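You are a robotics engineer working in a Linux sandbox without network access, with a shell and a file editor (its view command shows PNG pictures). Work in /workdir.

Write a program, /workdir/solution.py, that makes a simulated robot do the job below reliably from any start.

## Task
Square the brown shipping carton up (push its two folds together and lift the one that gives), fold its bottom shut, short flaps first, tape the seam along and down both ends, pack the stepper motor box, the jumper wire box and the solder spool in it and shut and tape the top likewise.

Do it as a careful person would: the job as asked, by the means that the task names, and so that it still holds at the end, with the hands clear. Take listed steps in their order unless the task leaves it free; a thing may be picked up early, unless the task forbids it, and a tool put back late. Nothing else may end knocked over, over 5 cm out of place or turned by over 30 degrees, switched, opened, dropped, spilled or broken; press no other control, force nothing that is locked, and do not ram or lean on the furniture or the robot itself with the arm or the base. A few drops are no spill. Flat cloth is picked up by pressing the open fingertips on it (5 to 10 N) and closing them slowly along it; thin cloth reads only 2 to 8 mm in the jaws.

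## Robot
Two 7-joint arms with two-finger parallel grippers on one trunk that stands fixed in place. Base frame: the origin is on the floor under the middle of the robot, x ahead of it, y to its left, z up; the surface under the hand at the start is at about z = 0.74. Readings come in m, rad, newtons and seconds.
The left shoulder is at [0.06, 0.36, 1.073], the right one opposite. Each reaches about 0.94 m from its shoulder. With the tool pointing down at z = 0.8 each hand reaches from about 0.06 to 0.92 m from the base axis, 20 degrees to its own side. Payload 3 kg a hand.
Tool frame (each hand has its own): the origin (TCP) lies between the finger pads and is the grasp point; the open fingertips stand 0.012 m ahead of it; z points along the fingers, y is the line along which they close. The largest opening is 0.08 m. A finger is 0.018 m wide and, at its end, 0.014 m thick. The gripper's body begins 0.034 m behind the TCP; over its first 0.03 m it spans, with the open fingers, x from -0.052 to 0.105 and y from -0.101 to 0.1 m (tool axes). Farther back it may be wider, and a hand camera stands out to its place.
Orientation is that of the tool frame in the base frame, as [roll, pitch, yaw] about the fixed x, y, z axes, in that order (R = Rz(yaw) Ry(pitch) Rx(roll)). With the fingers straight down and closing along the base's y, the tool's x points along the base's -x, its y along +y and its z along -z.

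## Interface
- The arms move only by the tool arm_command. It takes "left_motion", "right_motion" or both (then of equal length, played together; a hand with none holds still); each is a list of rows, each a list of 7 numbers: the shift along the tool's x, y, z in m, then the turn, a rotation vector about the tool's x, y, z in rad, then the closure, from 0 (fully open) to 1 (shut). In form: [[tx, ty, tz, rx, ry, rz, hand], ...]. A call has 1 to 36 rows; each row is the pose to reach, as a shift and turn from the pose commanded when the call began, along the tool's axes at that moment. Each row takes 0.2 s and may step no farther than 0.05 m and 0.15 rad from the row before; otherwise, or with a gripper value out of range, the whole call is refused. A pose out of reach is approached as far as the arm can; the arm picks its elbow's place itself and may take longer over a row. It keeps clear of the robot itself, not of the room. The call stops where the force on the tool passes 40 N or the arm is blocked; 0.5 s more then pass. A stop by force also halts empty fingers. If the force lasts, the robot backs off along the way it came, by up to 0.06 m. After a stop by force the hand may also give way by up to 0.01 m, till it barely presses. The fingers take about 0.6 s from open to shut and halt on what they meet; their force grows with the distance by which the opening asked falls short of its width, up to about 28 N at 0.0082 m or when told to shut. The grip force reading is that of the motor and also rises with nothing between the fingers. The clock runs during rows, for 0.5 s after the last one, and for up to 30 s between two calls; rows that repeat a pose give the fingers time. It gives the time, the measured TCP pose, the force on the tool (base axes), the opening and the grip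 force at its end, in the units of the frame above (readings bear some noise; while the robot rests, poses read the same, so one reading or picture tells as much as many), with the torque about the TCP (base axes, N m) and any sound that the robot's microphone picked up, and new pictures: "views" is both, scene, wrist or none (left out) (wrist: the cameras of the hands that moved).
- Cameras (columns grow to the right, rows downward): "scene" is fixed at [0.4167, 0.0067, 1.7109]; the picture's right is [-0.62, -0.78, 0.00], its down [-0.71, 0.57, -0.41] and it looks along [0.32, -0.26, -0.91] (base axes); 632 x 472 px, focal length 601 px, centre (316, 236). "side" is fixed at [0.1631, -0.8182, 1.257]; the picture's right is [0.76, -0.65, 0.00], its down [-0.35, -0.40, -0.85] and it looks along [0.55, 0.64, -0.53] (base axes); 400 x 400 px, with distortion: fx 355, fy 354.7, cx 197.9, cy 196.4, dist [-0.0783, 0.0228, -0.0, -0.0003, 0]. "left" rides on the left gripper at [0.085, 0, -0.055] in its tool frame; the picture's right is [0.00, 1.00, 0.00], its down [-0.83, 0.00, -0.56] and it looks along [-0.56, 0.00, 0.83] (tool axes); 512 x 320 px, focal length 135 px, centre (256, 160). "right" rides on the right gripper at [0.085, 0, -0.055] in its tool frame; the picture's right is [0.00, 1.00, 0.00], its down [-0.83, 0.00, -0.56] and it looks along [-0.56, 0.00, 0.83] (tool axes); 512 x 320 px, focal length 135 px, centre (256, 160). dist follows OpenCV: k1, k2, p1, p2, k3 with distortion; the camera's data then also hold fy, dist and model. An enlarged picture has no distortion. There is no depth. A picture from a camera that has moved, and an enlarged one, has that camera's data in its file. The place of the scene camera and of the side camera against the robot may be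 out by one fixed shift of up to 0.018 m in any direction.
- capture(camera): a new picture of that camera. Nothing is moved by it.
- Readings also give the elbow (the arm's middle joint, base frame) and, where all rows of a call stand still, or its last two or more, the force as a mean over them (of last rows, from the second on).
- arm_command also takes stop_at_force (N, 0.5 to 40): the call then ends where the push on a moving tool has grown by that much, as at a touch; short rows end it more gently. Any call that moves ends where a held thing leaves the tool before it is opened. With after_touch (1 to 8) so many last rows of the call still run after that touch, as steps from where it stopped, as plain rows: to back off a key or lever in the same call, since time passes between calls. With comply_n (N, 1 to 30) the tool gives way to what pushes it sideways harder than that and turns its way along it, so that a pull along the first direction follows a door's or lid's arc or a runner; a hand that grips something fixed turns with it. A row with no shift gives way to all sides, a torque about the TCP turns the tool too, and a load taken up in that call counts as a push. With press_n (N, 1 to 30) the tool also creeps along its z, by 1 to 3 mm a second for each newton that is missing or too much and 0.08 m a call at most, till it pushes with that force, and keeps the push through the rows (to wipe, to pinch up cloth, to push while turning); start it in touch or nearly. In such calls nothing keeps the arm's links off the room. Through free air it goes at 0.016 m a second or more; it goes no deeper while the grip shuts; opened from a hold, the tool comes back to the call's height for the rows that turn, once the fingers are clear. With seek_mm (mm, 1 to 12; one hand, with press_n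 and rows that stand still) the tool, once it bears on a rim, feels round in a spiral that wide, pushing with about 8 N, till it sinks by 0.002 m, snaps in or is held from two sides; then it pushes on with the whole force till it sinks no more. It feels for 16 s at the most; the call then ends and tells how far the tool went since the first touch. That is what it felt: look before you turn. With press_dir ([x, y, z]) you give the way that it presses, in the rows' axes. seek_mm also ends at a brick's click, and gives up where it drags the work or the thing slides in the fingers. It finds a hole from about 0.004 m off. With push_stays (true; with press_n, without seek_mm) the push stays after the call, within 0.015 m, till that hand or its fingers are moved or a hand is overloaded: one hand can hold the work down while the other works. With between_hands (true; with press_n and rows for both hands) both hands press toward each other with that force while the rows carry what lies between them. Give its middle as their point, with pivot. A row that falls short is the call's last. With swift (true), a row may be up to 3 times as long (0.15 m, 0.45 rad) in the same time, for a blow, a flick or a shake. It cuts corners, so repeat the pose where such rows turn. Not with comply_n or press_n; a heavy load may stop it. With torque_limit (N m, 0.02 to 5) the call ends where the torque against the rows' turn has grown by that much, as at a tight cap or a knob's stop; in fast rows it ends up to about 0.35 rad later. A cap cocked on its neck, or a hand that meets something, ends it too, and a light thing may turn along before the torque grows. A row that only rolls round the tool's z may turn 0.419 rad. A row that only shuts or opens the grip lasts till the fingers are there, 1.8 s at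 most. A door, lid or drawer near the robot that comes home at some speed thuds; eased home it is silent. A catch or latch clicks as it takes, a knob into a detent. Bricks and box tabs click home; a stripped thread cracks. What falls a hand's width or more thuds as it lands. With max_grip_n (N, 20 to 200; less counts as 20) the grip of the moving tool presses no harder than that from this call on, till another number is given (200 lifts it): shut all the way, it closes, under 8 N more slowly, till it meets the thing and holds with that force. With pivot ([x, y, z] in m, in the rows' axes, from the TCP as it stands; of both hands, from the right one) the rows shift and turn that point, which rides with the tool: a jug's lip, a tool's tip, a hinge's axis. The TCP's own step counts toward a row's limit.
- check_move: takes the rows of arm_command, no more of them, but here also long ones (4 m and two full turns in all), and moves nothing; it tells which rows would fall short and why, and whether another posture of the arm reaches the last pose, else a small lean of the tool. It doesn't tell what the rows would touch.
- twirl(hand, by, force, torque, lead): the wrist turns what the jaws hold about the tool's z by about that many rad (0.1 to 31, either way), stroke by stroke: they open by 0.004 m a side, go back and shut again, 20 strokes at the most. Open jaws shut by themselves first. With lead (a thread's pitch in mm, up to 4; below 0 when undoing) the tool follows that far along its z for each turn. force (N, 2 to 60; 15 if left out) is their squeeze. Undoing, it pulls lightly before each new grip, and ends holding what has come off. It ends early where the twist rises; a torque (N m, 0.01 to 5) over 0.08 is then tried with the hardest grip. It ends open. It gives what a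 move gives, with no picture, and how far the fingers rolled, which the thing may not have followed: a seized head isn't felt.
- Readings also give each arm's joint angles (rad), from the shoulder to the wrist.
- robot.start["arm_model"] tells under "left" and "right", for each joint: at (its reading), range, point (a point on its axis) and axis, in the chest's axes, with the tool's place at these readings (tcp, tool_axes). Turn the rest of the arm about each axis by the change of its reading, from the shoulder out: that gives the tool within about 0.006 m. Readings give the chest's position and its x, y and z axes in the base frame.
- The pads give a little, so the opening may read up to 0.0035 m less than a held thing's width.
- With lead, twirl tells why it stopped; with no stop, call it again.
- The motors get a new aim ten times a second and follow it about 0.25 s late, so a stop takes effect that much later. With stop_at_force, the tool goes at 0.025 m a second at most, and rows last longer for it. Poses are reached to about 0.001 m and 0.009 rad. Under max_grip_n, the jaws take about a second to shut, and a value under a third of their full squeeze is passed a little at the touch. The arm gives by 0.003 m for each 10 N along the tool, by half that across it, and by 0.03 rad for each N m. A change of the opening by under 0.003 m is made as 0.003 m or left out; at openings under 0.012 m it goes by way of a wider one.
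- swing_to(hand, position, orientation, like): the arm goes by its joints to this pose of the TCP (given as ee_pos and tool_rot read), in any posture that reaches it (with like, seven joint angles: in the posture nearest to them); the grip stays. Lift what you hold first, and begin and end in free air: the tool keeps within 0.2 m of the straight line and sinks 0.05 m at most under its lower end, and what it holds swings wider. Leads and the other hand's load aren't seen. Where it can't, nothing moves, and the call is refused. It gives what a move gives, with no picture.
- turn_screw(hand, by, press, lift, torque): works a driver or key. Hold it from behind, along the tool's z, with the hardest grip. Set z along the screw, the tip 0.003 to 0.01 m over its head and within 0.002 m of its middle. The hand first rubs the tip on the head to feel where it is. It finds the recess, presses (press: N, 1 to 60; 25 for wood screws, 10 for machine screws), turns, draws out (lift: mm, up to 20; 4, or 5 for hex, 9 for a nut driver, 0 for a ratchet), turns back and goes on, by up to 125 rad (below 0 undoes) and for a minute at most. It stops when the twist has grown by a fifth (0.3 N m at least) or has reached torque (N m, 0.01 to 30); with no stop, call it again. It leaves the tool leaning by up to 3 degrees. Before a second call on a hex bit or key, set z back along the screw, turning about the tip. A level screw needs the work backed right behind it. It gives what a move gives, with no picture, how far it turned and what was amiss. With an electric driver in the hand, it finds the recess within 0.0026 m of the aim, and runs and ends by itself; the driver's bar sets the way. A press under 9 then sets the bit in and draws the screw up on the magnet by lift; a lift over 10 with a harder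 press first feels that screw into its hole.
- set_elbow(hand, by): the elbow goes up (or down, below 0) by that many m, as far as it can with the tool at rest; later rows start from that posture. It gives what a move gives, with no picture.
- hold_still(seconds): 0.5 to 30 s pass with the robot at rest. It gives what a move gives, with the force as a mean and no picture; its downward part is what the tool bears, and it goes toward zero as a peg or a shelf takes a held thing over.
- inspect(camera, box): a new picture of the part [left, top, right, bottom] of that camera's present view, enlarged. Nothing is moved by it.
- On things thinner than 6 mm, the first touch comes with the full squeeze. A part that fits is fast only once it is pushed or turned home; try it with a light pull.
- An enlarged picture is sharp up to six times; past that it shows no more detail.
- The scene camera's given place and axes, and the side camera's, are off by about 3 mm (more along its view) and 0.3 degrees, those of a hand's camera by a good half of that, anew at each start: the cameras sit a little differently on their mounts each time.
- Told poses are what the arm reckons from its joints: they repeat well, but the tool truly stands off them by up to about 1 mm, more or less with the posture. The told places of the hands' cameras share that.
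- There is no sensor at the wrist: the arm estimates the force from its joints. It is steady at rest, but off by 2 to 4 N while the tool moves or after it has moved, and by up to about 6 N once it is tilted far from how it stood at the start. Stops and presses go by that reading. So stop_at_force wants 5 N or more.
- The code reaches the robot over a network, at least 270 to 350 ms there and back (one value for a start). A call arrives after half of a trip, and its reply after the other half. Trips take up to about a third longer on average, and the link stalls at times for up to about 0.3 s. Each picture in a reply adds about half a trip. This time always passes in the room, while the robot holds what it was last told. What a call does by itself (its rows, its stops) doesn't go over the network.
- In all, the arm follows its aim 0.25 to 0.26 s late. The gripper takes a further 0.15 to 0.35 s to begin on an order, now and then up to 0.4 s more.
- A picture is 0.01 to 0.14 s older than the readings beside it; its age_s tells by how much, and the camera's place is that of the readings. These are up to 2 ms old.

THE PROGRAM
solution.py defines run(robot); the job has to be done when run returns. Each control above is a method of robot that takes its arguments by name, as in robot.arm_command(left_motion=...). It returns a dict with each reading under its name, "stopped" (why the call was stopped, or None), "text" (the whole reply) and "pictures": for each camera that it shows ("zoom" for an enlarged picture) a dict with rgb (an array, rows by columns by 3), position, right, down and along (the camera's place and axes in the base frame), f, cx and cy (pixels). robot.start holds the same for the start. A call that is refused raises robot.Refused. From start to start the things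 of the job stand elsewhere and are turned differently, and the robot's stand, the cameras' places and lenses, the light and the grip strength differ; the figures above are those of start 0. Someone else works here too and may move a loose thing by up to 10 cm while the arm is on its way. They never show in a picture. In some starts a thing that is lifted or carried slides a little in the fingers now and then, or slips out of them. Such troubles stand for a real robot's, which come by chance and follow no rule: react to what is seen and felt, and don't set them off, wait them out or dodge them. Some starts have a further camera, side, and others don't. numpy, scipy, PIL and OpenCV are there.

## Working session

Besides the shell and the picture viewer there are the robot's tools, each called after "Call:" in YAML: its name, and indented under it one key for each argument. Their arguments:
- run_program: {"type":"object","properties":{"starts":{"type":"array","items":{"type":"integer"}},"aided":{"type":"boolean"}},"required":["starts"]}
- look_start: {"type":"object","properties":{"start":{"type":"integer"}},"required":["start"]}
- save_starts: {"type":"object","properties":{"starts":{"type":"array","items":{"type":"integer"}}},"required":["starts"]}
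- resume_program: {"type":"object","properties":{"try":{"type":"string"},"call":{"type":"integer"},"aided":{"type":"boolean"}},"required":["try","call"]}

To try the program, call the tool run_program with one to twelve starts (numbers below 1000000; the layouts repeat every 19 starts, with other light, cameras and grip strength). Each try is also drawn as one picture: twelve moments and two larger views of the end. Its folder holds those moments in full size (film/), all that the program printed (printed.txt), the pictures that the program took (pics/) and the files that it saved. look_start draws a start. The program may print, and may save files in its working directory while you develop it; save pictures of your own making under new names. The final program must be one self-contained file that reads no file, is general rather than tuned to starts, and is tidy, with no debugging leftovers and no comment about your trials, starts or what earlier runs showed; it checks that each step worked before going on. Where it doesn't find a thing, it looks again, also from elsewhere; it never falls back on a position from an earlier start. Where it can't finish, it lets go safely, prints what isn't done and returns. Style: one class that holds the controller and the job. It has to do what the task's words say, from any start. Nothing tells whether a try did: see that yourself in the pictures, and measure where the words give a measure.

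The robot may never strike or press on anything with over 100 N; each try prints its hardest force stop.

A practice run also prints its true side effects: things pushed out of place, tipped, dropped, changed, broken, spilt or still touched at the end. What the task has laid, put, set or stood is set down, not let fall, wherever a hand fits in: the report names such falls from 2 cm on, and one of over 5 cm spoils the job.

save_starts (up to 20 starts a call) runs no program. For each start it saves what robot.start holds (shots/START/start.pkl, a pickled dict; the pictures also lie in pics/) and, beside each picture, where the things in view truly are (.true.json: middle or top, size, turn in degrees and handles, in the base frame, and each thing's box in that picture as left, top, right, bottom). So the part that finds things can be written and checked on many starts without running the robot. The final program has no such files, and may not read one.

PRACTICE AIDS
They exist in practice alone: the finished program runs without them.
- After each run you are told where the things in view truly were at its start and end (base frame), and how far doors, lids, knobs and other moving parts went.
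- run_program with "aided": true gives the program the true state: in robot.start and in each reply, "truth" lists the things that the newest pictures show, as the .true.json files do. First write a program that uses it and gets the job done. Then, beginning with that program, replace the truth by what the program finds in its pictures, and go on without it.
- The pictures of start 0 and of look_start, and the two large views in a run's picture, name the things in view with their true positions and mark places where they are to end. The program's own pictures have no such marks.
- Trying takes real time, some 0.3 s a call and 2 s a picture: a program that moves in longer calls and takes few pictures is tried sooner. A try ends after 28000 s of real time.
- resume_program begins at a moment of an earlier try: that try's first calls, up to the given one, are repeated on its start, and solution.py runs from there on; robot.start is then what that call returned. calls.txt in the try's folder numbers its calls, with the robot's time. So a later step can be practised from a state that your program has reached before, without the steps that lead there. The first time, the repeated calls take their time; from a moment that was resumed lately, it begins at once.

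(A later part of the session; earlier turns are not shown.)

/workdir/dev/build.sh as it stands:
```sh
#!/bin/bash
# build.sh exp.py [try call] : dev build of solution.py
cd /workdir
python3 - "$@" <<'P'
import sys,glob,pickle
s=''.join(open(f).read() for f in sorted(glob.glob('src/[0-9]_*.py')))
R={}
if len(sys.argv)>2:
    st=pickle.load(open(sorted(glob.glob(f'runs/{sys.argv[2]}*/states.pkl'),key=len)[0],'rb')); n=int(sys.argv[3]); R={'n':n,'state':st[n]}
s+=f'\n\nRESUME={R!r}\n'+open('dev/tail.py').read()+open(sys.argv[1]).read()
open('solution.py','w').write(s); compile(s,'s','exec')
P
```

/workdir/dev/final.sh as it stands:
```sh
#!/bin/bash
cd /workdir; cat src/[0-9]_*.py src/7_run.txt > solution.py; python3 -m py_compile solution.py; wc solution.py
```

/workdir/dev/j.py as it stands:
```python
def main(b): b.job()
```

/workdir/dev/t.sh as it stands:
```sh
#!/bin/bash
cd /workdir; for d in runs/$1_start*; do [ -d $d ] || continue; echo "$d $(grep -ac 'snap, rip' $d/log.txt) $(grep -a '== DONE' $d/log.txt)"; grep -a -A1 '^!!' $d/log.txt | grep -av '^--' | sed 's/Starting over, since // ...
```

```bash
cd /workdir; cat src/4_steps.py
```

```text
    # ------------------------------------------------------------------ the flat carton

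    def drag_flat(self, centre, goal):
        """Slides the flat carton to the goal under the right hand's open fingertips."""
        press, end = centre + Z * 0.019, goal + Z * 0.019
        self.move(right=(press + Z * 0.15, down(0), 0))
        self.confirm()
        self.move(right=[(press + Z * 0.04,), (press + Z * 0.012, None, None, 0.07), (press, None, None, 0.015)])
        self.move(right=[(end,), (end + Z * 0.12, None, None, 0.15)], speed=0.08)

    def turn_flat(self, centre, angle):
        """Slides and turns the flat carton along its path under both hands' fingertips."""
        path = flat_path(centre, angle)
        middle = (path[0][1] + path[-1][1]) / 2

        def hands(place, turn, height):
            return [(place + rot(Z, turn - middle) @ Y * side * 0.1 + Z * height, down(turn - middle - side * 90), 0.7)
                    for side in SIDES.values()]

        self.move_both([hands(*path[0], 0.15), hands(*path[0], 0.09)])
        self.confirm()
        self.move_both(paced(0.1, hands(*path[0], 0.031)) + paced(0.015, hands(*path[0], 0.0195)))
        self.move_both([hands(*pose, 0.0195) for pose in path[1:]], speed=0.1)
        self.move_both([hands(*path[-1], 0.15)])

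    def square_up(self, centre, angle, risen=0):
        """Pushes the two folds together, lifts the right one and bends the creases past square.

        centre is that of the carton when flat, risen the angle by which its short walls stand already.
        """
        u = rot(Z, angle) @ X
        across = np.cross(Z, u)
        fixed = centre + u * FLAT_LENGTH / 2
        crease = fixed - u * 0.22
        upright = frame(-Z, u), frame(-Z, -u)

        def beside(clear, height):
            return [(centre + side * u * (FLAT_LENGTH / 2 + clear) + Z * height, axes, 0.3)
                    for side, axes in zip(SIDES.values(), upright)]

        def hands(wall, push=0.0):
            give = u * push / 2400
            tilt = rot(across, np.interp(wall, [20, 45], [0, 22]))
            room = max(0, 0.019 - 0.068 * cos(wall) / sin(wall)) + max(0, wall - 112) * 0.0012
            stop = fixed + u * (0.018 + room) - give + Z * 0.003 + tilt @ (Z * TIP - u * FINGER_WIDTH / 2)
            lean = rot(across, np.interp(wall, [55, 105], [0, 35]))
            fold = crease - u * (0.15 * cos(wall) + CARD * sin(wall)) + give + Z * (CARD + WIDTH * sin(wall))
            depth = np.interp(wall, [30, 80], [0.005, 0.017])
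            return (stop, tilt @ upright[0]), (fold + lean @ (Z * (TIP - depth) - u * FINGER_WIDTH / 2), lean @ upright[1])

        if risen:
            for clear, height in ((0.04, 0.15), (0.03, 0)):
                self.move_both([[(tcp + side * u * clear + Z * height, axes, 0.3)
                                 for side, (tcp, axes) in zip(SIDES.values(), hands(risen))]])
        else:
            self.move_both([beside(0.025, 0.15), beside(0.025, 0.08)])
            self.confirm()
            self.move_both([beside(0.025, 0.04)] + paced(0.05, beside(0.025, 0.015), beside(0.007, 0.015)))
            self.move_both([hands(2, 28)], speed=0.02)
            self.move_both([hands(wall, 28) for wall in range(3, 12)], speed=0.04)
        self.move_both([hands(wall, max(2, 28 * (12 / wall) ** 1.6)) for wall in range(min(max(12, risen), 60), 61, 2)], speed=0.05)
        self.move_both([hands(wall) for wall in (*range(63, 114, 3), *range(114, 135, 2))], speed=0.08)
        self.call('hold_still', seconds=2)
        self.move(right=[(hands(wall)[1][0] + Z * 0.0006 * (134 - wall),) for wall in range(134, 85, -4)], speed=0.1)
        self.move(left=self.shifted('left', u * 0.04 + Z * 0.2) + (upright[0],),
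                  right=self.shifted('right', Z * 0.04 - u * 0.09) + (upright[1],))

    # ------------------------------------------------------------------ turning the carton

    def roll_over(self, centre, yaw, half, hold, goal, last_yaw, swing, lean, by=90):
        """Takes the carton between both hands and rolls it away from the robot, by a quarter turn or less.

        half is half its size between the hands, hold the point pressed as seen from its centre,
        goal where that centre is set down and swing the height that it needs on the way.
        """
        def hands(middle, part, clear):
            axes = rot(Z, yaw + (last_yaw - yaw) * part) @ rot(Y, 90 - by + by * part)
            poses = []
            for side in SIDES.values():
                tool = frame(-side * Y * cos(lean) + X * sin(lean), -X)
                tcp = touching(hold + side * Y * (half + clear), side * Y, tool, 0.55)
                poses.append((middle + axes @ tcp, axes @ tool, 0.55))
            return poses

        high = [np.r_[point[:2], TABLE + swing] for point in (centre, goal)]
        self.move_both([hands(centre + Z * 0.1, 0, 0.07)])
        self.confirm()
        self.move_both([hands(centre, 0, 0.025)])
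        free = self.force('left') - self.force('right')
        self.move_both([hands(centre, 0, -0.004)], speed=0.04)
        if (self.force('left') - self.force('right') - free) @ rot(Z, yaw) @ Y < 6:
            raise RuntimeError('the carton is not between the hands')
        self.move_both([hands(high[0], 0, -0.004)], speed=0.1)
        self.move_both([hands(high[0] + (high[1] - high[0]) * part, part, -0.004) for part in np.linspace(0, 1, 14)[1:]]
                       + [hands(goal + Z * 0.012, 1, -0.004)], speed=0.15)
        self.move_both([hands(goal, 1, -0.004), hands(goal, 1, 0.006)], speed=0.03)
        self.move_both([hands(goal, 1, 0.04), hands(goal + Z * 0.1, 1, 0.07)])

    def shift_carton(self, rim, goal):
        """Lifts the carton, whose flaps are folded, by its sides and sets it down at the goal, turned for the work."""
        (centre, yaw), middle = self.carton, Z * (rim - TABLE - HEIGHT / 2)
        self.roll_over(centre + middle, yaw, 0.078, X * -0.03, goal + middle, STATION_YAW, middle[2] + 0.012, 15, by=0)
        self.carton = goal, STATION_YAW

    def swivel(self, centre, yaw, rim, goal):
        """Lifts the carton by its short flaps, which holds it square, and sets it down at the goal, turned for the work."""
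        def hands(part, height, closure):
            turn, middle = yaw + (STATION_YAW - yaw) * part, centre + (goal - centre) * part
            return [(middle + rot(Z, turn) @ (side * (X * LENGTH / 2 + Y * 0.012)) + Z * (rim - TABLE + height),
                     down(turn - side * 90, -5), closure) for side in SIDES.values()]

        self.move(**{hand: self.turning(hand, pose[0], yaw - SIDES[hand] * 90, -5) for hand, pose in zip(SIDES, hands(0, 0.14, 0))})
        self.confirm()
        self.move_both([hands(0, 0.1, 0.4), hands(0, 0.056, 0.4)], speed=0.12)
        self.move_both([hands(0, 0.056, 1)] * 2, max_grip_n=20)
        self.move_both([hands(part, 0.066, 1) for part in np.linspace(0, 1, 12)], speed=0.1)
        self.move_both([hands(1, 0.056, 1)], speed=0.03)
        self.move_both([hands(1, 0.056, 0.6)] * 4 + [hands(1, 0.14, 0.6)])
        self.carton = goal, STATION_YAW

    # ------------------------------------------------------------------ flaps

    def fold_short_flaps(self, centre, yaw, rim):
        """Pushes both short flaps in, and so far down that they stay level.

        The open hands straddle the end walls, askew so as to fit between the long flaps. Their inner fingers do the work.
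        """
        def hands(inward, height, lean=5):
            poses = []
            for side in SIDES.values():
                tool = rot(Z, yaw) @ rot(Y, side * lean) @ rot(X, -side * 10) @ down(-32 - side * 90)
                pad = np.array([side * (LENGTH / 2 - inward), 0, rim - TABLE - CARD + height])
                poses.append((centre + rot(Z, yaw) @ pad - tool @ (Z * TIP - Y * OPENING / 2), tool, 0))
            return poses

        self.move(**{hand: self.turning(hand, pose[0], yaw - 32 - SIDES[hand] * 90, -10) + [pose]
                     for hand, pose in zip(SIDES, hands(-0.04, 0.11, -10))})
        self.confirm()
        self.move_both([hands(-0.04, 0.05, -6)], speed=0.12)
        self.move_both([hands(-0.02, 0.05, -3), hands(0.005, 0.045, 0), hands(0.03, 0.033), hands(0.035, 0)], speed=0.06)
        self.move_both([hands(0.033, -0.02), hands(0.025, -0.031), hands(0.017, -0.035)], speed=0.03)
        self.call('hold_still', seconds=5)
        self.move_both([hands(0.033, -0.02), hands(0.03, 0.02), hands(0.015, 0.12)], speed=0.15)

    def on_long_flaps(self, centre, yaw, rim, angle, reach, tool, face, push=0.0, closure=0.0):
        """Both hands on the outer (face 1) or inner (face -1) faces of the long flaps."""
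        axes = rot(Z, yaw)
        poses = []
        for side in SIDES.values():
            along = Z * cos(angle) - side * Y * sin(angle)
            normal = face * (side * Y * cos(angle) + Z * sin(angle))
            point = side * Y * WIDTH / 2 + Z * (rim - TABLE) + along * reach + normal * (CARD / 2 - push / STIFFNESS)
            poses.append((centre + axes @ touching(point, normal, tool(side), closure), axes @ tool(side), closure))
        return poses

    def spread_long_flaps(self, centre, yaw, rim):
        """Bends both long flaps outwards, so that a hand fits into the carton."""
        def hands(angle, reach=0.06, push=0.0):
            return self.on_long_flaps(centre, yaw, rim, angle, reach, lambda side: down(-side * 90, -20), -1, push)

        self.move_both([hands(9, 0.14)])
        self.confirm()
        self.move_both([hands(17, 0.058)])
        self.move_both([hands(angle, 0.056, 5) for angle in range(0, -111, -10)], speed=0.08)
        self.move_both([hands(-70), hands(-35), hands(-25, 0.14)], speed=0.15)

    def fold_long_flaps(self, centre, yaw, rim, first):
        """Pushes both long flaps from the angle first until they lie shut."""
        def hands(angle, push=0.0):
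            pitch = np.interp(angle, [60, 90], [60, 55])
            reach = np.interp(angle, [0, 30, 60, 90], [0.06, 0.055, 0.045, 0.04])
            return self.on_long_flaps(centre, yaw, rim, angle, reach, lambda side: down(side * 90, pitch), 1, push)

        self.move_both([[(p + Z * 0.1, axes, closure) for p, axes, closure in hands(first, -130)]])
        self.confirm()
        self.move_both([hands(first, -70)])
        self.move_both([hands(angle, 3) for angle in np.linspace(first, 30, 10)], speed=0.07)
        self.move_both([hands(angle, 8) for angle in range(40, 91, 10)], speed=0.06)
        self.move_both([hands(90, -130), [(p + Z * 0.1,) for p, _, _ in hands(10, -130)]], speed=0.15)

    def hold_flaps_shut(self, centre, yaw, rim):
        """The left hand presses both long flaps shut at the carton's near end."""
        axes = down(yaw, -8)
        tcp = touching(centre + rot(Z, yaw) @ X * -0.09 + Z * (rim - TABLE + CARD / 2), Z, axes, 0)
        self.move(left=(tcp + Z * 0.11, axes, 0))
        self.confirm()
        self.move(left=(tcp + Z * 0.055,))
        self.move(left=[(tcp + Z * height, None, closure) for height, closure in (
            (0.042, 0.15), (0.032, 0.3), (0.02, 0.4), (-0.005, 0.45))], speed=0.035)

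    # ------------------------------------------------------------------ tape

    def slide_gun(self, place, goal, hand, yaw, lean):
        """Presses a hand's fingertips on the side of the gun's roll and draws it to the goal."""
        press, back = place + touching(Z * 0.052, Z, down(yaw, lean), 0.55), down(yaw, lean) @ Z * -0.08
        self.reach_in(hand, self.turning(hand, press + back + Z * 0.13, yaw, lean) + [(press + back, None, 0.55)])
        press, weight = press + self.confirm([hand], 0.02), self.force(hand)[2]
        self.move_hand(hand, [(press + back / 5, None, None, 0.08), (press, None, None, 0.015)])
        press = press + Z * np.clip((self.force(hand)[2] - weight - 12) / STIFFNESS, -0.003, 0.009)
        self.move_hand(hand, [(press,), (press + goal - place, None, None, 0.08), (press + goal - place + Z * 0.2,)])
        self.gun = goal, self.gun[1]

    def steer_gun(self, place, yaw):
        """Grips the handle of the gun that lies on its plate, and turns it on the table."""
        backwards = 0 if -80 < yaw < 180 else 180
        turns = np.linspace(hand_yaw('right', yaw + backwards), GUN_YAW + backwards, 13)
        self.move(right=self.turning('right', gun_grip(place, yaw) + Z * 0.13, turns[0]))
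        place = place + self.confirm(['right'], 0.02)
        self.move(right=[(gun_grip(place, yaw) + Z * 0.04, None, 0.2), (gun_grip(place, yaw), None, None, 0.06)])
        self.move(right=[(None, None, 1)] * 2, max_grip_n=20)
        self.move(right=[(gun_grip(place, turn - backwards), down(turn)) for turn in turns], turn=0.5)
        self.release('right', 0.2)
        self.move(right=self.shifted('right', Z * 0.12))
        self.gun = place, GUN_YAW

    def topple_gun(self, place, yaw, turn, pitch):
        """Pinches the gun that stands on edge, draws it into the open and lays it over onto its plate.

        It is taken by the roll, or by the handle where that stands up over the roll.
        """
        def hand(angle, height=0.108):
            tilt = rot(np.cross(Z, plate), angle)
            return CLEARING - plate * 0.051 + tilt @ (Z * height - plate * 0.029), tilt @ down(GUN_YAW)

        first = 30 + wrap(yaw - 30, 180)
        plate = rot(Z, yaw - first + GUN_YAW + turn) @ X
        grip = place + Z * 0.054 + (rot(Z, yaw) @ rot(Y, -pitch) @ [-0.16, 0, 0.029] if pitch < -35 else Z * 0.054)
        outward = (grip - SHOULDER * [1, -1, 1]) * (X + Y)
        reach_out = rot(np.cross(outward, Z), np.interp(np.linalg.norm(outward), [0.76, 0.87], [0, 30]))
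        self.move(right=self.turning('right', grip + Z * 0.152 - unit(outward) * 0.05, first)[:-1]
                  + [(grip + reach_out @ Z * 0.152, reach_out @ down(first))])
        grip = grip + self.confirm(['right'], 0.02)
        self.move(right=[(grip + reach_out @ Z * 0.05,), (grip, None, None, 0.06)])
        self.move(right=[(None, None, 1)] * 2, max_grip_n=20)
        self.move(right=[(grip - Y * 0.12,)] * bool(place[1] > -0.34) + [hand(angle) for angle in range(0, 46, 9)],
                  speed=0.07, turn=0.5)
        self.release('right', 0)
        self.move(right=[hand(45, 0.17) + (None, 0.06), hand(0, 0.23)])
        self.gun = CLEARING, yaw - first + GUN_YAW

    def flip_gun(self, place, yaw):
        """Hangs the gun that lies plate up from its tail, and lays it down the other way."""
        tail = place + rot(Z, yaw) @ np.array([-0.167, 0.029, 0.029])
        first = 30 + wrap(yaw - 30, 180)
        self.move(right=self.turning('right', tail + Z * 0.2, first))
        tail = tail + self.confirm(['right'], 0.02)
        self.move(right=[(tail + Z * 0.04, None, 0.2), (tail, None, None, 0.06)])
        self.move(right=[(None, None, 1)] * 2, max_grip_n=20)
        self.move(right=[((tail + place) / 2 + Z * 0.2,), (place + Z * 0.32,)], speed=0.1)
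        self.lay_hanging_gun(-round(cos(yaw - first)))

    def lay_hanging_gun(self, way):
        """Lays down the gun that hangs by its tail, trailing its nose. That ends away from the robot (way 1) or towards it."""
        def hand(along, height, lean=0.0):
            return CLEARING + rot(Z, GUN_YAW) @ X * way * along + Z * height, down(GUN_YAW, -way * lean)

        self.move(right=hand(0.05, 0.32), speed=0.1, turn=0.5)
        self.move(right=[(None, None, 1)] * 2, max_grip_n=200)
        self.move(right=[hand(0.05, 0.32, 28), hand(0.05, 0.283, 28), hand(-0.05, 0.245, 20), hand(-0.14, 0.15),
                         hand(-0.173, 0.045), hand(-0.175, 0.029) + (None, 0.03)], speed=0.08, turn=0.4)
        self.release('right', 0.2)
        self.move(right=self.shifted('right', Z * 0.15))
        self.gun = CLEARING, GUN_YAW + 90 - 90 * way

    def take_gun(self):
        """Looks at the gun from close by, grips its handle and lifts it."""
        above = gun_grip(*self.gun) + Z * 0.13
        self.move(right=(above, down(self.gun[1]), 0))
        place, yaw, turn, _ = self.find_gun(['right'])
        grip = gun_grip(place, yaw)
        if turn or np.linalg.norm(grip + Z * 0.13 - self.aim['right'][0]) > 0.02:
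            raise RuntimeError('the tape gun has been moved')
        self.gun_home = self.gun_home or self.gun
        self.move(right=[(grip + Z * 0.03, down(yaw, GUN_LEAN), 0.2),
                         (grip + Z * 0.008, None, None, 0.06), (grip, None, None, 0.02)])
        self.seize('right', 200)
        self.carry('right', [(grip + Z * 0.02, None, None, 0.05), (grip + Z * 0.07, None, None, 0.12)])

    def carry_gun(self, path):
        """Carries the gun and makes sure that it has not slid: its handle has to darken the top of the hand's picture."""
        self.carry('right', path)
        green = self.call('capture', camera='right')['pictures']['right']['rgb'][..., 1]
        rows, columns = green.shape
        if np.median(green[:rows // 2, columns * 2 // 5:columns * 3 // 5]) > green.mean() / 3:
            self.carry('right', self.gun_off_carton(0.14) + [(GUN_WAY + Z * 0.12,), (None, down(GUN_YAW))])
            self.lay_hanging_gun(1)
            raise RuntimeError('the tape gun has slid in the fingers')

    def gun_off_carton(self, room=0.04):
        """Waypoints that take the hanging gun off the carton: upwards, but sideways from the end by the table's edge."""
        (centre, yaw), (tcp, axes) = self.carton, self.aim['right']
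        roller = tcp + axes @ down(0, GUN_LEAN).T @ (GUN_ROLLER - GUN_GRIP)
        along, aside, height = (roller - centre) @ rot(Z, yaw)
        sideways = along < -LENGTH / 2
        out, clear = tcp + rot(Z, yaw) @ X * np.sign(along) * 0.02, height if sideways else RIM_BOTTOM_UP - TABLE + room
        return [(out, None, None, 0.06), (out + rot(Z, yaw) @ Y * -0.12 * sideways + Z * max(0, clear - height),),
                gun_pose(centre, yaw, np.clip(along, -0.05, 0.05), clear, 0, aside=-0.23)] * bool(aside > -0.18)

    def put_gun_back(self):
        grip, axes = gun_grip(*self.gun_home), down(self.gun_home[1], GUN_LEAN)
        hanging = self.gun_off_carton() + [(GUN_WAY,), (GUN_WAY, axes)] if self.aim['right'][1][2, 2] > -0.9 else []
        self.carry('right', hanging + [(grip + Z * 0.07, axes), (grip + Z * 0.015, None, None, 0.06), (grip, None, None, 0.025)])
        self.release('right', 0.2)
        self.move(right=self.shifted('right', Z * 0.12))
        self.gun = self.gun_home

    def steady_carton(self, top, yaw):
        """The left hand makes way for the gun and presses on the carton's edge instead."""
        axes = rot(Z, yaw)
        tool = axes @ down(-90, -35)
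        edge = touching(top + axes @ np.array([0.02, WIDTH / 2 - 0.015, 0]), Z, tool, 0)
        self.move(left=[self.shifted('left', Z * 0.04 - axes @ X * 0.02), (top + axes @ np.array([-0.1, 0.14, 0.08]),),
                        (edge + axes @ Y * 0.06 + Z * 0.05, tool, 0), (edge + Z * 0.012,)])
        self.move(left=(edge - Z * 0.006,), speed=0.03)

    def run_tape(self, centre, yaw, rim):
        """Rolls tape up the far wall, along the seam and down the near wall, and cuts it there.

        The seam counts as taped if the tape was heard to run all the way in one piece.
        """
        top = centre + Z * (rim - TABLE + CARD / 2)
        end, radius, gun = (LENGTH + CARD) / 2, ROLLER_RADIUS, partial(gun_pose, top, yaw)
        wall = end + radius

        def roll(*poses, speed=0.03):
            self.heard = ''
            self.move(right=[gun(*pose) for pose in poses], speed=speed, turn=0.25)
            return self.heard

        def sag():
            """How far the roller has sunk, told by how far the gun has twisted the jaws apart."""
            return 5 * max(0, self.gap('right') - gap - 0.0006)

        self.carry_gun([(GUN_WAY,), (GUN_WAY, gun(0, 0, 0)[1]), gun(0.05, 0.03, 0, aside=-0.2)])
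        self.carry_gun([gun(wall + 0.023, 0.03, 16) + (None, 0.12), gun(wall + 0.018, -TAIL, 16)])
        weight, gap = self.force('right')[2], self.gap('right')
        if 'rip' not in roll((wall, -TAIL, 16), (wall, -TAIL, 16, -5), (wall, -0.018, 16, -8)):
            roll((wall + 0.012, -0.018, 16), speed=0.06)
            raise RuntimeError('the tape does not take hold')
        seam = roll((wall, -0.004, 16, -5), (end + 0.002, 0.004, 17), (end, radius, 18), (end - 0.022, radius, 20))
        if self.gap('right') > gap + 0.0017:
            raise RuntimeError("the roller has caught on the carton's edge")
        seam += roll((end - 0.022, radius - 0.002, 20))
        gun = partial(gun, shorter=np.clip((7 + weight - self.force('right')[2]) / STIFFNESS, -0.004, 0.003))
        seam += roll((end - 0.022, radius - 0.002, 20), speed=0.02)
        self.steady_carton(top, yaw)
        seam += roll((0.03, 0.008, 28), (0.04 - end, 0.007, 42), (-end, 0.007, 58), speed=0.07)
        seam += roll((-end - 0.008, 0.006, 60), (-wall - 0.004, 0.001, 66), (-wall - 0.004, -0.004, 72))
        for wind in (3, 6, 9):
            seam += roll((-wall, -0.009, 73, wind), (-wall, -0.017, 73, wind + 1))
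            if 'rip' in roll((-wall, sag() - TAIL, 73, wind + 3)):
                self.taped = rim if seam.count('rip') > 3 and 'snap' not in seam else None
                break
            roll((-wall - 0.006, sag() - TAIL, 73), (-wall - 0.006, -0.009, 73), speed=0.06)
        low = sag() - TAIL
        roll((-wall, low, 60, 2), (-wall, low + 0.002, 48, 2))
        for out, tilt in ((0.006, 38), (0.004, 30), (0.002, 22)):
            if 'snap' in roll((-end - out, low + 0.007, tilt)):
                break
```

```bash
cd /workdir; dev/build.sh dev/j.py 123_start6 192; grep -a -E '^#1(8[0-9]|9[0-2]) |PEEK 1[89]' runs/123_start6/log.txt | cut -c1-100 | tail -5
```

```text
#185 t284 main |l e[0,0,-1] F[-1,-1,-2]
#186 t286 go_home |l e[0,-1,0] F[-2,1,0] |r e[1,0,0] F[-1,-2,0]
#187 t288 go_home |l e[0,-1,1] F[0,0,-2]
#188 t290 go_home |r e[0,-1,0] F[0,0,-1]
   PEEK 190  bbf:0 btf:0 bw:178 fbf:0 lbf:0 lw:2 rbf:-0 c inside:[0.51, -0.012, 0.818] y-92.0
```

Call:
resume_program:
  try: "123_start6"
  call: 192
  aided: true

```text
start 6: the program ran to its end; ended at 1091 s after 458 calls; force stops 0; side effects: none; picture: runs/124_start6/film.png
truly, at the start (base frame, m): brown shipping carton middle [0.522, -0.162, 0.742], turned -131.0 degrees; stepper motor box middle [0.53, 0.087, 0.764], turned 152.0 degrees; brown shipping carton inside top [0.489, -0.133, 0.818], turned -131.0 degrees; jumper wire box middle [0.748, -0.119, 0.755], turned 67.0 degrees; solder spool middle [0.74, 0.112, 0.755], turned -98.0 degrees; brown shipping carton back top flap middle [0.49, -0.334, 0.751], turned to 0.0 degrees (shut 90.0, open 0.0); brown shipping carton back wall middle [0.423, -0.275, 0.751], turned to 178.0 degrees (shut 90.0, open 0.0); brown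 shipping carton front top flap middle [0.589, -0.221, 0.742], turned to 0.0 degrees (shut 90.0, open 0.0); brown shipping carton left top flap middle [0.609, -0.192, 0.748], turned to 0.0 degrees (shut 90.0, open 0.0); brown shipping carton back bottom flap middle [0.356, -0.216, 0.751], turned to 0.0 degrees (shut 90.0, open 0.0); brown shipping carton left wall middle [0.545, -0.136, 0.748], turned to 2.0 degrees (shut 90.0, open 0.0); brown shipping carton right bottom flap middle [0.336, -0.245, 0.744], turned to -0.0 degrees (shut 90.0, open 0.0); red tape gun middle [0.642, -0.498, 0.769], turned 10.0 degrees; purple resistor block middle [0.612, 0.418, 0.765], turned -90.0 degrees; brown shipping carton front bottom flap middle [0.455, -0.104, 0.742], turned to 0.0 degrees (shut 90.0, open 0.0); blue resistor block middle [0.682, 0.418, 0.765], turned -90.0 degrees
truly, at the end (base frame, m): brown shipping carton middle [0.549, 0.029, 0.792], turned 22.0 degrees; stepper motor box middle [0.593, -0.063, 0.798], turned 23.0 degrees; brown shipping carton inside top [0.578, -0.042, 0.748], turned 22.0 degrees; jumper wire box middle [0.581, -0.033, 0.758], turned -158.0 degrees; solder spool middle [0.57, -0.009, 0.788], turned 13.0 degrees; brown shipping carton left top flap middle [0.511, -0.067, 0.838], turned to 92.4 degrees (shut 90.0, open 0.0); brown shipping carton front top flap middle [0.563, -0.006, 0.843], turned to 90.4 degrees (shut 90.0, open 0.0); brown shipping carton back top flap middle [0.598, -0.075, 0.843], turned to 90.4 degrees (shut 90.0, open 0.0); brown shipping carton left wall middle [0.477, -0.082, 0.792], turned to 87.5 degrees (shut 90.0, open 0.0); purple resistor block middle [0.612, 0.418, 0.765], turned -90.0 degrees; brown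 shipping carton back wall middle [0.612, -0.111, 0.792], turned to 92.5 degrees (shut 90.0, open 0.0); brown shipping carton right top flap middle [0.65, -0.015, 0.834], turned to 97.3 degrees (shut 90.0, open 0.0); red tape gun middle [0.646, -0.499, 0.769], turned 10.0 degrees; transistor block middle [0.612, 0.47, 0.766], turned -90.0 degrees; blue resistor block middle [0.682, 0.418, 0.765], turned -90.0 degrees; brown shipping carton left bottom flap middle [0.512, -0.067, 0.745], turned to 89.7 degrees (shut 90.0, open 0.0)
truly, parts that move: brown shipping carton back top flap turns from 90 (shut) to 0 (open) degrees: 0 at the start, -110.3 to 90.5 on the way, 90.4 at the end; brown shipping carton back wall turns from 90 (shut) to 0 (open) degrees: 178 at the start, 49 to 178 on the way, 92.5 at the end; brown shipping carton front top flap turns from 90 (shut) to 0 (open) degrees: 0 at the start, -110.3 to 90.4 on the way, 90.4 at the end; brown shipping carton left top flap turns from 90 (shut) to 0 (open) degrees: 0 at the start, 0 to 155.2 on the way, 92.4 at the end; brown shipping carton back bottom flap turns from 90 (shut) to 0 (open) degrees: 0 at the start, 0 to 90.4 on the way, 90 at the end; brown shipping carton left wall turns from 90 (shut) to 0 (open) degrees: 2 at the start, 2 to 131 on the way, 87.5 at the end; brown shipping carton right bottom flap turns from 90 (shut) to 0 (open) degrees: -0 at the start, -0 to 164.9 on the way, 93.6 at the end; brown shipping carton front bottom flap turns from 90 (shut) to 0 (open) degrees: 0 at the start, 0 to 90.3 on the way, 90 at the end
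```

```bash
cd /workdir; dev/t.sh 124; grep -aE 'solder s|stepper  err|^==' runs/124_start6/log.txt | grep -av '^== [1-7] ' | cut -c1-95 | head -40; dev/build.sh dev/j.py
```

```text
runs/124_start6 0 == DONE 650
== 0 square the carton up @192 t292
   m199 meas sl q0 (0.573,0.289,-225) d127 solder s err(-12,9,0.0) tilt180
   s202 left q53 (0.580,0.281,40) solder s err(-5,1,0.0) tilt180
   m204 meas sl q77 (0.586,0.281,40) d5 solder s err(1,1,0.0) tilt180
   m206 meas sl q74 (0.627,0.142,220) d1 stepper  err(2,3,0.3) tilt90
   m219 meas sl q77 (0.586,0.281,40) d0 solder s err(1,1,0.0) tilt180
   m221 meas sl q73 (0.629,0.145,217) d4 stepper  err(2,2,0.5) tilt90
   m240 meas sl q78 (0.585,0.281,40) d1 solder s err(0,1,0.0) tilt180
   m242 meas sl q76 (0.629,0.146,217) d4 stepper  err(2,3,0.3) tilt90
   m244 take l q73 (0.585,0.281,40) d1 solder s err(0,1,0.0) tilt180
   m261 meas sl q80 (0.681,0.212,-270) d2 solder s err(0,2,0.0) tilt180
   m263 meas sl q76 (0.628,0.145,217) d4 stepper  err(1,2,-0.2) tilt90
   m265 take l q70 (0.626,0.142,217) d2 stepper  err(-1,-1,-0.1) tilt90
   m282 meas sl q0 (0.801,0.218,-270) d121 solder s err(116,-59,0.0) tilt180
   s284 scene q55 (0.686,0.280,20) solder s err(1,3,0.0) tilt180
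   s285 left q53 (0.679,0.278,40) solder s err(-6,1,0.0) tilt180
   m287 meas sl q66 (0.686,0.280,20) d0 solder s err(1,3,0.0) tilt180
   m289 meas sl q72 (0.744,0.073,-134) d5 stepper  err(3,1,0.5) tilt90
   m306 meas sl q67 (0.686,0.280,20) d0 solder s err(1,3,0.0) tilt180
   m308 meas sl q73 (0.744,0.073,-135) d5 stepper  err(3,1,0.3) tilt90
== 8 pack the jumper wire box @497 t806
   m504 meas sl q67 (0.686,0.280,20) d0 solder s err(1,3,0.0) tilt180
   m506 meas sl q75 (0.744,0.073,-135) d5 stepper  err(3,1,0.0) tilt90
== 9 pack the solder spool @518 t844
   m526 meas sl q71 (0.686,0.280,20) d0 solder s err(1,3,0.0) tilt180
   m528 meas sl q75 (0.744,0.073,-134) d5 stepper  err(3,1,0.7) tilt90
   m530 take l q75 (0.685,0.278,20) d2 solder s err(0,1,0.0) tilt180
   m540 find l q74 (0.572,-0.008,21,0) d1 solder s err(2,-0,0.2) tilt180
== 10 pack the stepper motor box @540 t881
   m548 meas sl q75 (0.744,0.073,-134) d5 stepper  err(3,1,0.8) tilt90
   m550 take l q67 (0.739,0.070,-134) d1 stepper  err(-2,-2,0.6) tilt90
   m560 find l q71 (0.594,-0.064,291,0) d1 stepper  err(1,-1,-0.7) tilt90
== 11 fold the top's short flaps @560 t919
== 12 fold the top's long flaps @581 t958
== 13 tape the top @598 t987
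== DONE 650
```

```bash
cd /workdir; dev/final.sh; awk '{ if (length>m) m=length } END {print m}' solution.py; diff tmp/clean_121.py solution.py; cp solution.py tmp/clean_125.py; rm -rf tmp/src_125; cp -r src tmp/src_125
```

```text
 1471 10463 83894 solution.py
132
335c335,337
<     mint = np.minimum(green, (light + 0.3) / 0.25)
---
>     mint, flange = np.minimum(green, (light + 0.3) / 0.25), np.minimum(blue - red - 0.25, blue - 0.18) / 0.2
>     # The middle of the spool's plain underside passes for its label, so that it looks the same either way up.
>     label = ((cv2.distanceTransform(np.uint8(flange > 0), cv2.DIST_L2, 3) - 0.5) * scale - 0.0075) / 0.001
338,339c340,341
<             'green': green, 'mint': mint, 'pale': np.maximum(pale, mint),
<             'dark green': np.maximum(green, (-light - 0.75) / 0.3), 'blue': np.minimum(blue - red - 0.25, blue - 0.18) / 0.2}
---
>             'green': green, 'mint': mint, 'pale': np.maximum.reduce([pale, mint, label]),
>             'dark green': np.maximum(green, (-light - 0.75) / 0.3), 'blue': np.minimum(flange, -label)}
```

Call:
run_program:
  starts: [1032,1033,1034,1035,1036,1037,1038,1039,1040,1041,1042,1043]

```text
start 1032: the program ran to its end; ended at 997 s after 584 calls; force stops 0; side effects: none; picture: runs/125_start1032/film.png
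truly, at the start (base frame, m): brown shipping carton middle [0.522, -0.162, 0.742], turned -131.0 degrees; stepper motor box middle [0.53, 0.087, 0.764], turned 152.0 degrees; brown shipping carton inside top [0.489, -0.133, 0.818], turned -131.0 degrees; jumper wire box middle [0.748, -0.119, 0.755], turned 67.0 degrees; solder spool middle [0.74, 0.112, 0.755], turned -98.0 degrees; brown shipping carton back top flap middle [0.49, -0.334, 0.751], turned to 0.0 degrees (shut 90.0, open 0.0); brown shipping carton back wall middle [0.423, -0.275, 0.751], turned to 178.0 degrees (shut 90.0, open 0.0); brown shipping carton front top flap middle [0.589, -0.221, 0.742], turned to 0.0 degrees (shut 90.0, open 0.0); brown shipping carton left top flap middle [0.609, -0.192, 0.748], turned to 0.0 degrees (shut 90.0, open 0.0); brown shipping carton left wall middle [0.545, -0.136, 0.748], turned to 2.0 degrees (shut 90.0, open 0.0); brown shipping carton back bottom flap middle [0.356, -0.216, 0.751], turned to 0.0 degrees (shut 90.0, open 0.0); brown shipping carton right bottom flap middle [0.336, -0.245, 0.744], turned to -0.0 degrees (shut 90.0, open 0.0); brown shipping carton front bottom flap middle [0.455, -0.104, 0.742], turned to 0.0 degrees (shut 90.0, open 0.0); brown shipping carton left bottom flap middle [0.481, -0.08, 0.748], turned to 0.0 degrees (shut 90.0, open 0.0); red tape gun middle [0.642, -0.498, 0.769], turned 10.0 degrees; purple resistor block middle [0.612, 0.418, 0.765], turned -90.0 degrees
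truly, at the end (base frame, m): brown shipping carton middle [0.549, 0.029, 0.792], turned 22.0 degrees; stepper motor box middle [0.594, -0.065, 0.797], turned 112.0 degrees; brown shipping carton inside top [0.578, -0.042, 0.748], turned 22.0 degrees; jumper wire box middle [0.581, -0.034, 0.758], turned -158.0 degrees; solder spool middle [0.572, -0.011, 0.788], turned -45.0 degrees; brown shipping carton left top flap middle [0.512, -0.067, 0.837], turned to 93.5 degrees (shut 90.0, open 0.0); brown shipping carton front top flap middle [0.563, -0.007, 0.843], turned to 90.4 degrees (shut 90.0, open 0.0); brown shipping carton back top flap middle [0.598, -0.076, 0.843], turned to 90.4 degrees (shut 90.0, open 0.0); brown shipping carton left wall middle [0.477, -0.083, 0.792], turned to 87.4 degrees (shut 90.0, open 0.0); purple resistor block middle [0.612, 0.418, 0.765], turned -90.0 degrees; brown shipping carton back wall middle [0.613, -0.111, 0.792], turned to 92.6 degrees (shut 90.0, open 0.0); brown shipping carton right top flap middle [0.65, -0.015, 0.835], turned to 96.7 degrees (shut 90.0, open 0.0); red tape gun middle [0.644, -0.501, 0.769], turned 10.0 degrees; transistor block middle [0.612, 0.47, 0.766], turned -90.0 degrees; blue resistor block middle [0.682, 0.418, 0.765], turned -90.0 degrees; brown shipping carton left bottom flap middle [0.512, -0.067, 0.745], turned to 89.7 degrees (shut 90.0, open 0.0)
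truly, parts that move: brown shipping carton back top flap turns from 90 (shut) to 0 (open) degrees: 0 at the start, -109.8 to 90.5 on the way, 90.4 at the end; brown shipping carton back wall turns from 90 (shut) to 0 (open) degrees: 178 at the start, 49 to 178 on the way, 92.6 at the end; brown shipping carton front top flap turns from 90 (shut) to 0 (open) degrees: 0 at the start, -110.2 to 90.4 on the way, 90.4 at the end; brown shipping carton left top flap turns from 90 (shut) to 0 (open) degrees: 0 at the start, 0 to 157.2 on the way, 93.5 at the end; brown shipping carton left wall turns from 90 (shut) to 0 (open) degrees: 2 at the start, 2 to 131 on the way, 87.4 at the end; brown shipping carton back bottom flap turns from 90 (shut) to 0 (open) degrees: 0 at the start, 0 to 90.5 on the way, 90 at the end; brown shipping carton right bottom flap turns from 90 (shut) to 0 (open) degrees: -0 at the start, -0 to 160.5 on the way, 92.5 at the end; brown shipping carton front bottom flap turns from 90 (shut) to 0 (open) degrees: 0 at the start, 0 to 90.5 on the way, 90 at the end
Starting over, since a move was cut short (stopped in row 6 (left hand): the held thing left the tool; the commanded pose is now the measured one).
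Starting over, since a move was cut short (stopped in row 9 (right hand): the held thing left the tool; the commanded pose is now the measured one).
Starting over, since a move was cut short (stopped in row 5 (right hand): the held thing left the tool; the commanded pose is now the measured one).

start 1033: the program ran to its end; ended at 851 s after 540 calls; force stops 0; side effects: none; picture: runs/125_start1033/film.png
truly, at the start (base frame, m): stepper motor box middle [0.702, 0.067, 0.764], turned -51.0 degrees; brown shipping carton inside top [0.697, -0.069, 0.818], turned -153.0 degrees; jumper wire box middle [0.709, 0.192, 0.755], turned 134.0 degrees; solder spool middle [0.86, 0.143, 0.755], turned 130.0 degrees; brown shipping carton back wall middle [0.583, -0.176, 0.751], turned to 178.0 degrees (shut 90.0, open 0.0); brown shipping carton right bottom flap middle [0.514, -0.116, 0.744], turned to -0.0 degrees (shut 90.0, open 0.0); brown shipping carton back bottom flap middle [0.543, -0.097, 0.751], turned to 0.0 degrees (shut 90.0, open 0.0); brown shipping carton back top flap middle [0.623, -0.255, 0.751], turned to 0.0 degrees (shut 90.0, open 0.0); brown shipping carton left bottom flap middle [0.71, -0.017, 0.748], turned to 0.0 degrees (shut 90.0, open 0.0); brown shipping carton front bottom flap middle [0.677, -0.029, 0.742], turned to 0.0 degrees (shut 90.0, open 0.0); brown shipping carton front top flap middle [0.757, -0.188, 0.742], turned to 0.0 degrees (shut 90.0, open 0.0); brown shipping carton left wall middle [0.748, -0.092, 0.748], turned to 2.0 degrees (shut 90.0, open 0.0); brown shipping carton left top flap middle [0.787, -0.168, 0.748], turned to 0.0 degrees (shut 90.0, open 0.0); purple resistor block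 middle [0.662, 0.518, 0.765], turned -90.0 degrees; blue resistor block middle [0.732, 0.518, 0.765], turned -90.0 degrees
truly, at the end (base frame, m): brown shipping carton middle [0.551, 0.036, 0.792], turned 21.0 degrees; stepper motor box middle [0.594, -0.057, 0.797], turned 21.0 degrees; brown shipping carton inside top [0.578, -0.036, 0.748], turned 21.0 degrees; jumper wire box middle [0.581, -0.023, 0.758], turned 20.0 degrees; solder spool middle [0.572, 0.0, 0.788], turned -139.0 degrees; brown shipping carton front top flap middle [0.564, 0.0, 0.843], turned to 90.4 degrees (shut 90.0, open 0.0); brown shipping carton left top flap middle [0.511, -0.06, 0.837], turned to 92.8 degrees (shut 90.0, open 0.0); brown shipping carton back top flap middle [0.597, -0.07, 0.843], turned to 90.4 degrees (shut 90.0, open 0.0); brown shipping carton left wall middle [0.476, -0.075, 0.792], turned to 87.4 degrees (shut 90.0, open 0.0); brown shipping carton back wall middle [0.611, -0.106, 0.792], turned to 92.6 degrees (shut 90.0, open 0.0); brown shipping carton right top flap middle [0.651, -0.011, 0.834], turned to 97.9 degrees (shut 90.0, open 0.0); brown shipping carton left bottom flap middle [0.511, -0.06, 0.745], turned to 89.7 degrees (shut 90.0, open 0.0); brown shipping carton front bottom flap middle [0.564, 0.0, 0.742], turned to 90.0 degrees (shut 90.0, open 0.0); brown shipping carton right wall middle [0.685, 0.004, 0.792], turned to 87.4 degrees (shut 90.0, open 0.0)
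truly, parts that move: brown shipping carton back wall turns from 90 (shut) to 0 (open) degrees: 178 at the start, 48.3 to 178 on the way, 92.6 at the end; brown shipping carton right bottom flap turns from 90 (shut) to 0 (open) degrees: -0 at the start, -0.1 to 161 on the way, 92.7 at the end; brown shipping carton back bottom flap turns from 90 (shut) to 0 (open) degrees: 0 at the start, 0 to 90.4 on the way, 90 at the end; brown shipping carton back top flap turns from 90 (shut) to 0 (open) degrees: 0 at the start, -109.7 to 90.5 on the way, 90.4 at the end; brown shipping carton left bottom flap turns from 90 (shut) to 0 (open) degrees: 0 at the start, 0 to 154.7 on the way, 89.7 at the end; brown shipping carton front bottom flap turns from 90 (shut) to 0 (open) degrees: 0 at the start, 0 to 90.4 on the way, 90 at the end; brown shipping carton front top flap turns from 90 (shut) to 0 (open) degrees: 0 at the start, -110.2 to 90.4 on the way, 90.4 at the end; brown shipping carton left wall turns from 90 (shut) to 0 (open) degrees: 2 at the start, 2 to 131.7 on the way, 87.4 at the end

start 1034: the program ran to its end; ended at 1072 s after 680 calls; force stops 0; side effects: none; picture: runs/125_start1034/film.png
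truly, at the start (base frame, m): brown shipping carton middle [0.64, -0.188, 0.742], turned -118.0 degrees; stepper motor box middle [0.733, 0.19, 0.764], turned -74.0 degrees; brown shipping carton inside top [0.601, -0.167, 0.818], turned -118.0 degrees; jumper wire box middle [0.817, 0.081, 0.755], turned 177.0 degrees; solder spool middle [0.699, -0.011, 0.755], turned -34.0 degrees; brown shipping carton back bottom flap middle [0.491, -0.278, 0.751], turned to 0.0 degrees (shut 90.0, open 0.0); brown shipping carton right bottom flap middle [0.478, -0.311, 0.744], turned to -0.0 degrees (shut 90.0, open 0.0); brown shipping carton back wall middle [0.569, -0.32, 0.751], turned to 178.0 degrees (shut 90.0, open 0.0); brown shipping carton front bottom flap middle [0.562, -0.146, 0.742], turned to 0.0 degrees (shut 90.0, open 0.0); brown shipping carton left bottom flap middle [0.582, -0.117, 0.748], turned to 0.0 degrees (shut 90.0, open 0.0); brown shipping carton left wall middle [0.657, -0.157, 0.748], turned to 2.0 degrees (shut 90.0, open 0.0); brown shipping carton back top flap middle [0.647, -0.362, 0.751], turned to 0.0 degrees (shut 90.0, open 0.0); brown shipping carton front top flap middle [0.718, -0.23, 0.742], turned to 0.0 degrees (shut 90.0, open 0.0); brown shipping carton left top flap middle [0.732, -0.198, 0.748], turned to 0.0 degrees (shut 90.0, open 0.0); purple resistor block middle [0.662, 0.418, 0.765], turned -90.0 degrees; blue resistor block middle [0.732, 0.418, 0.765], turned -90.0 degrees
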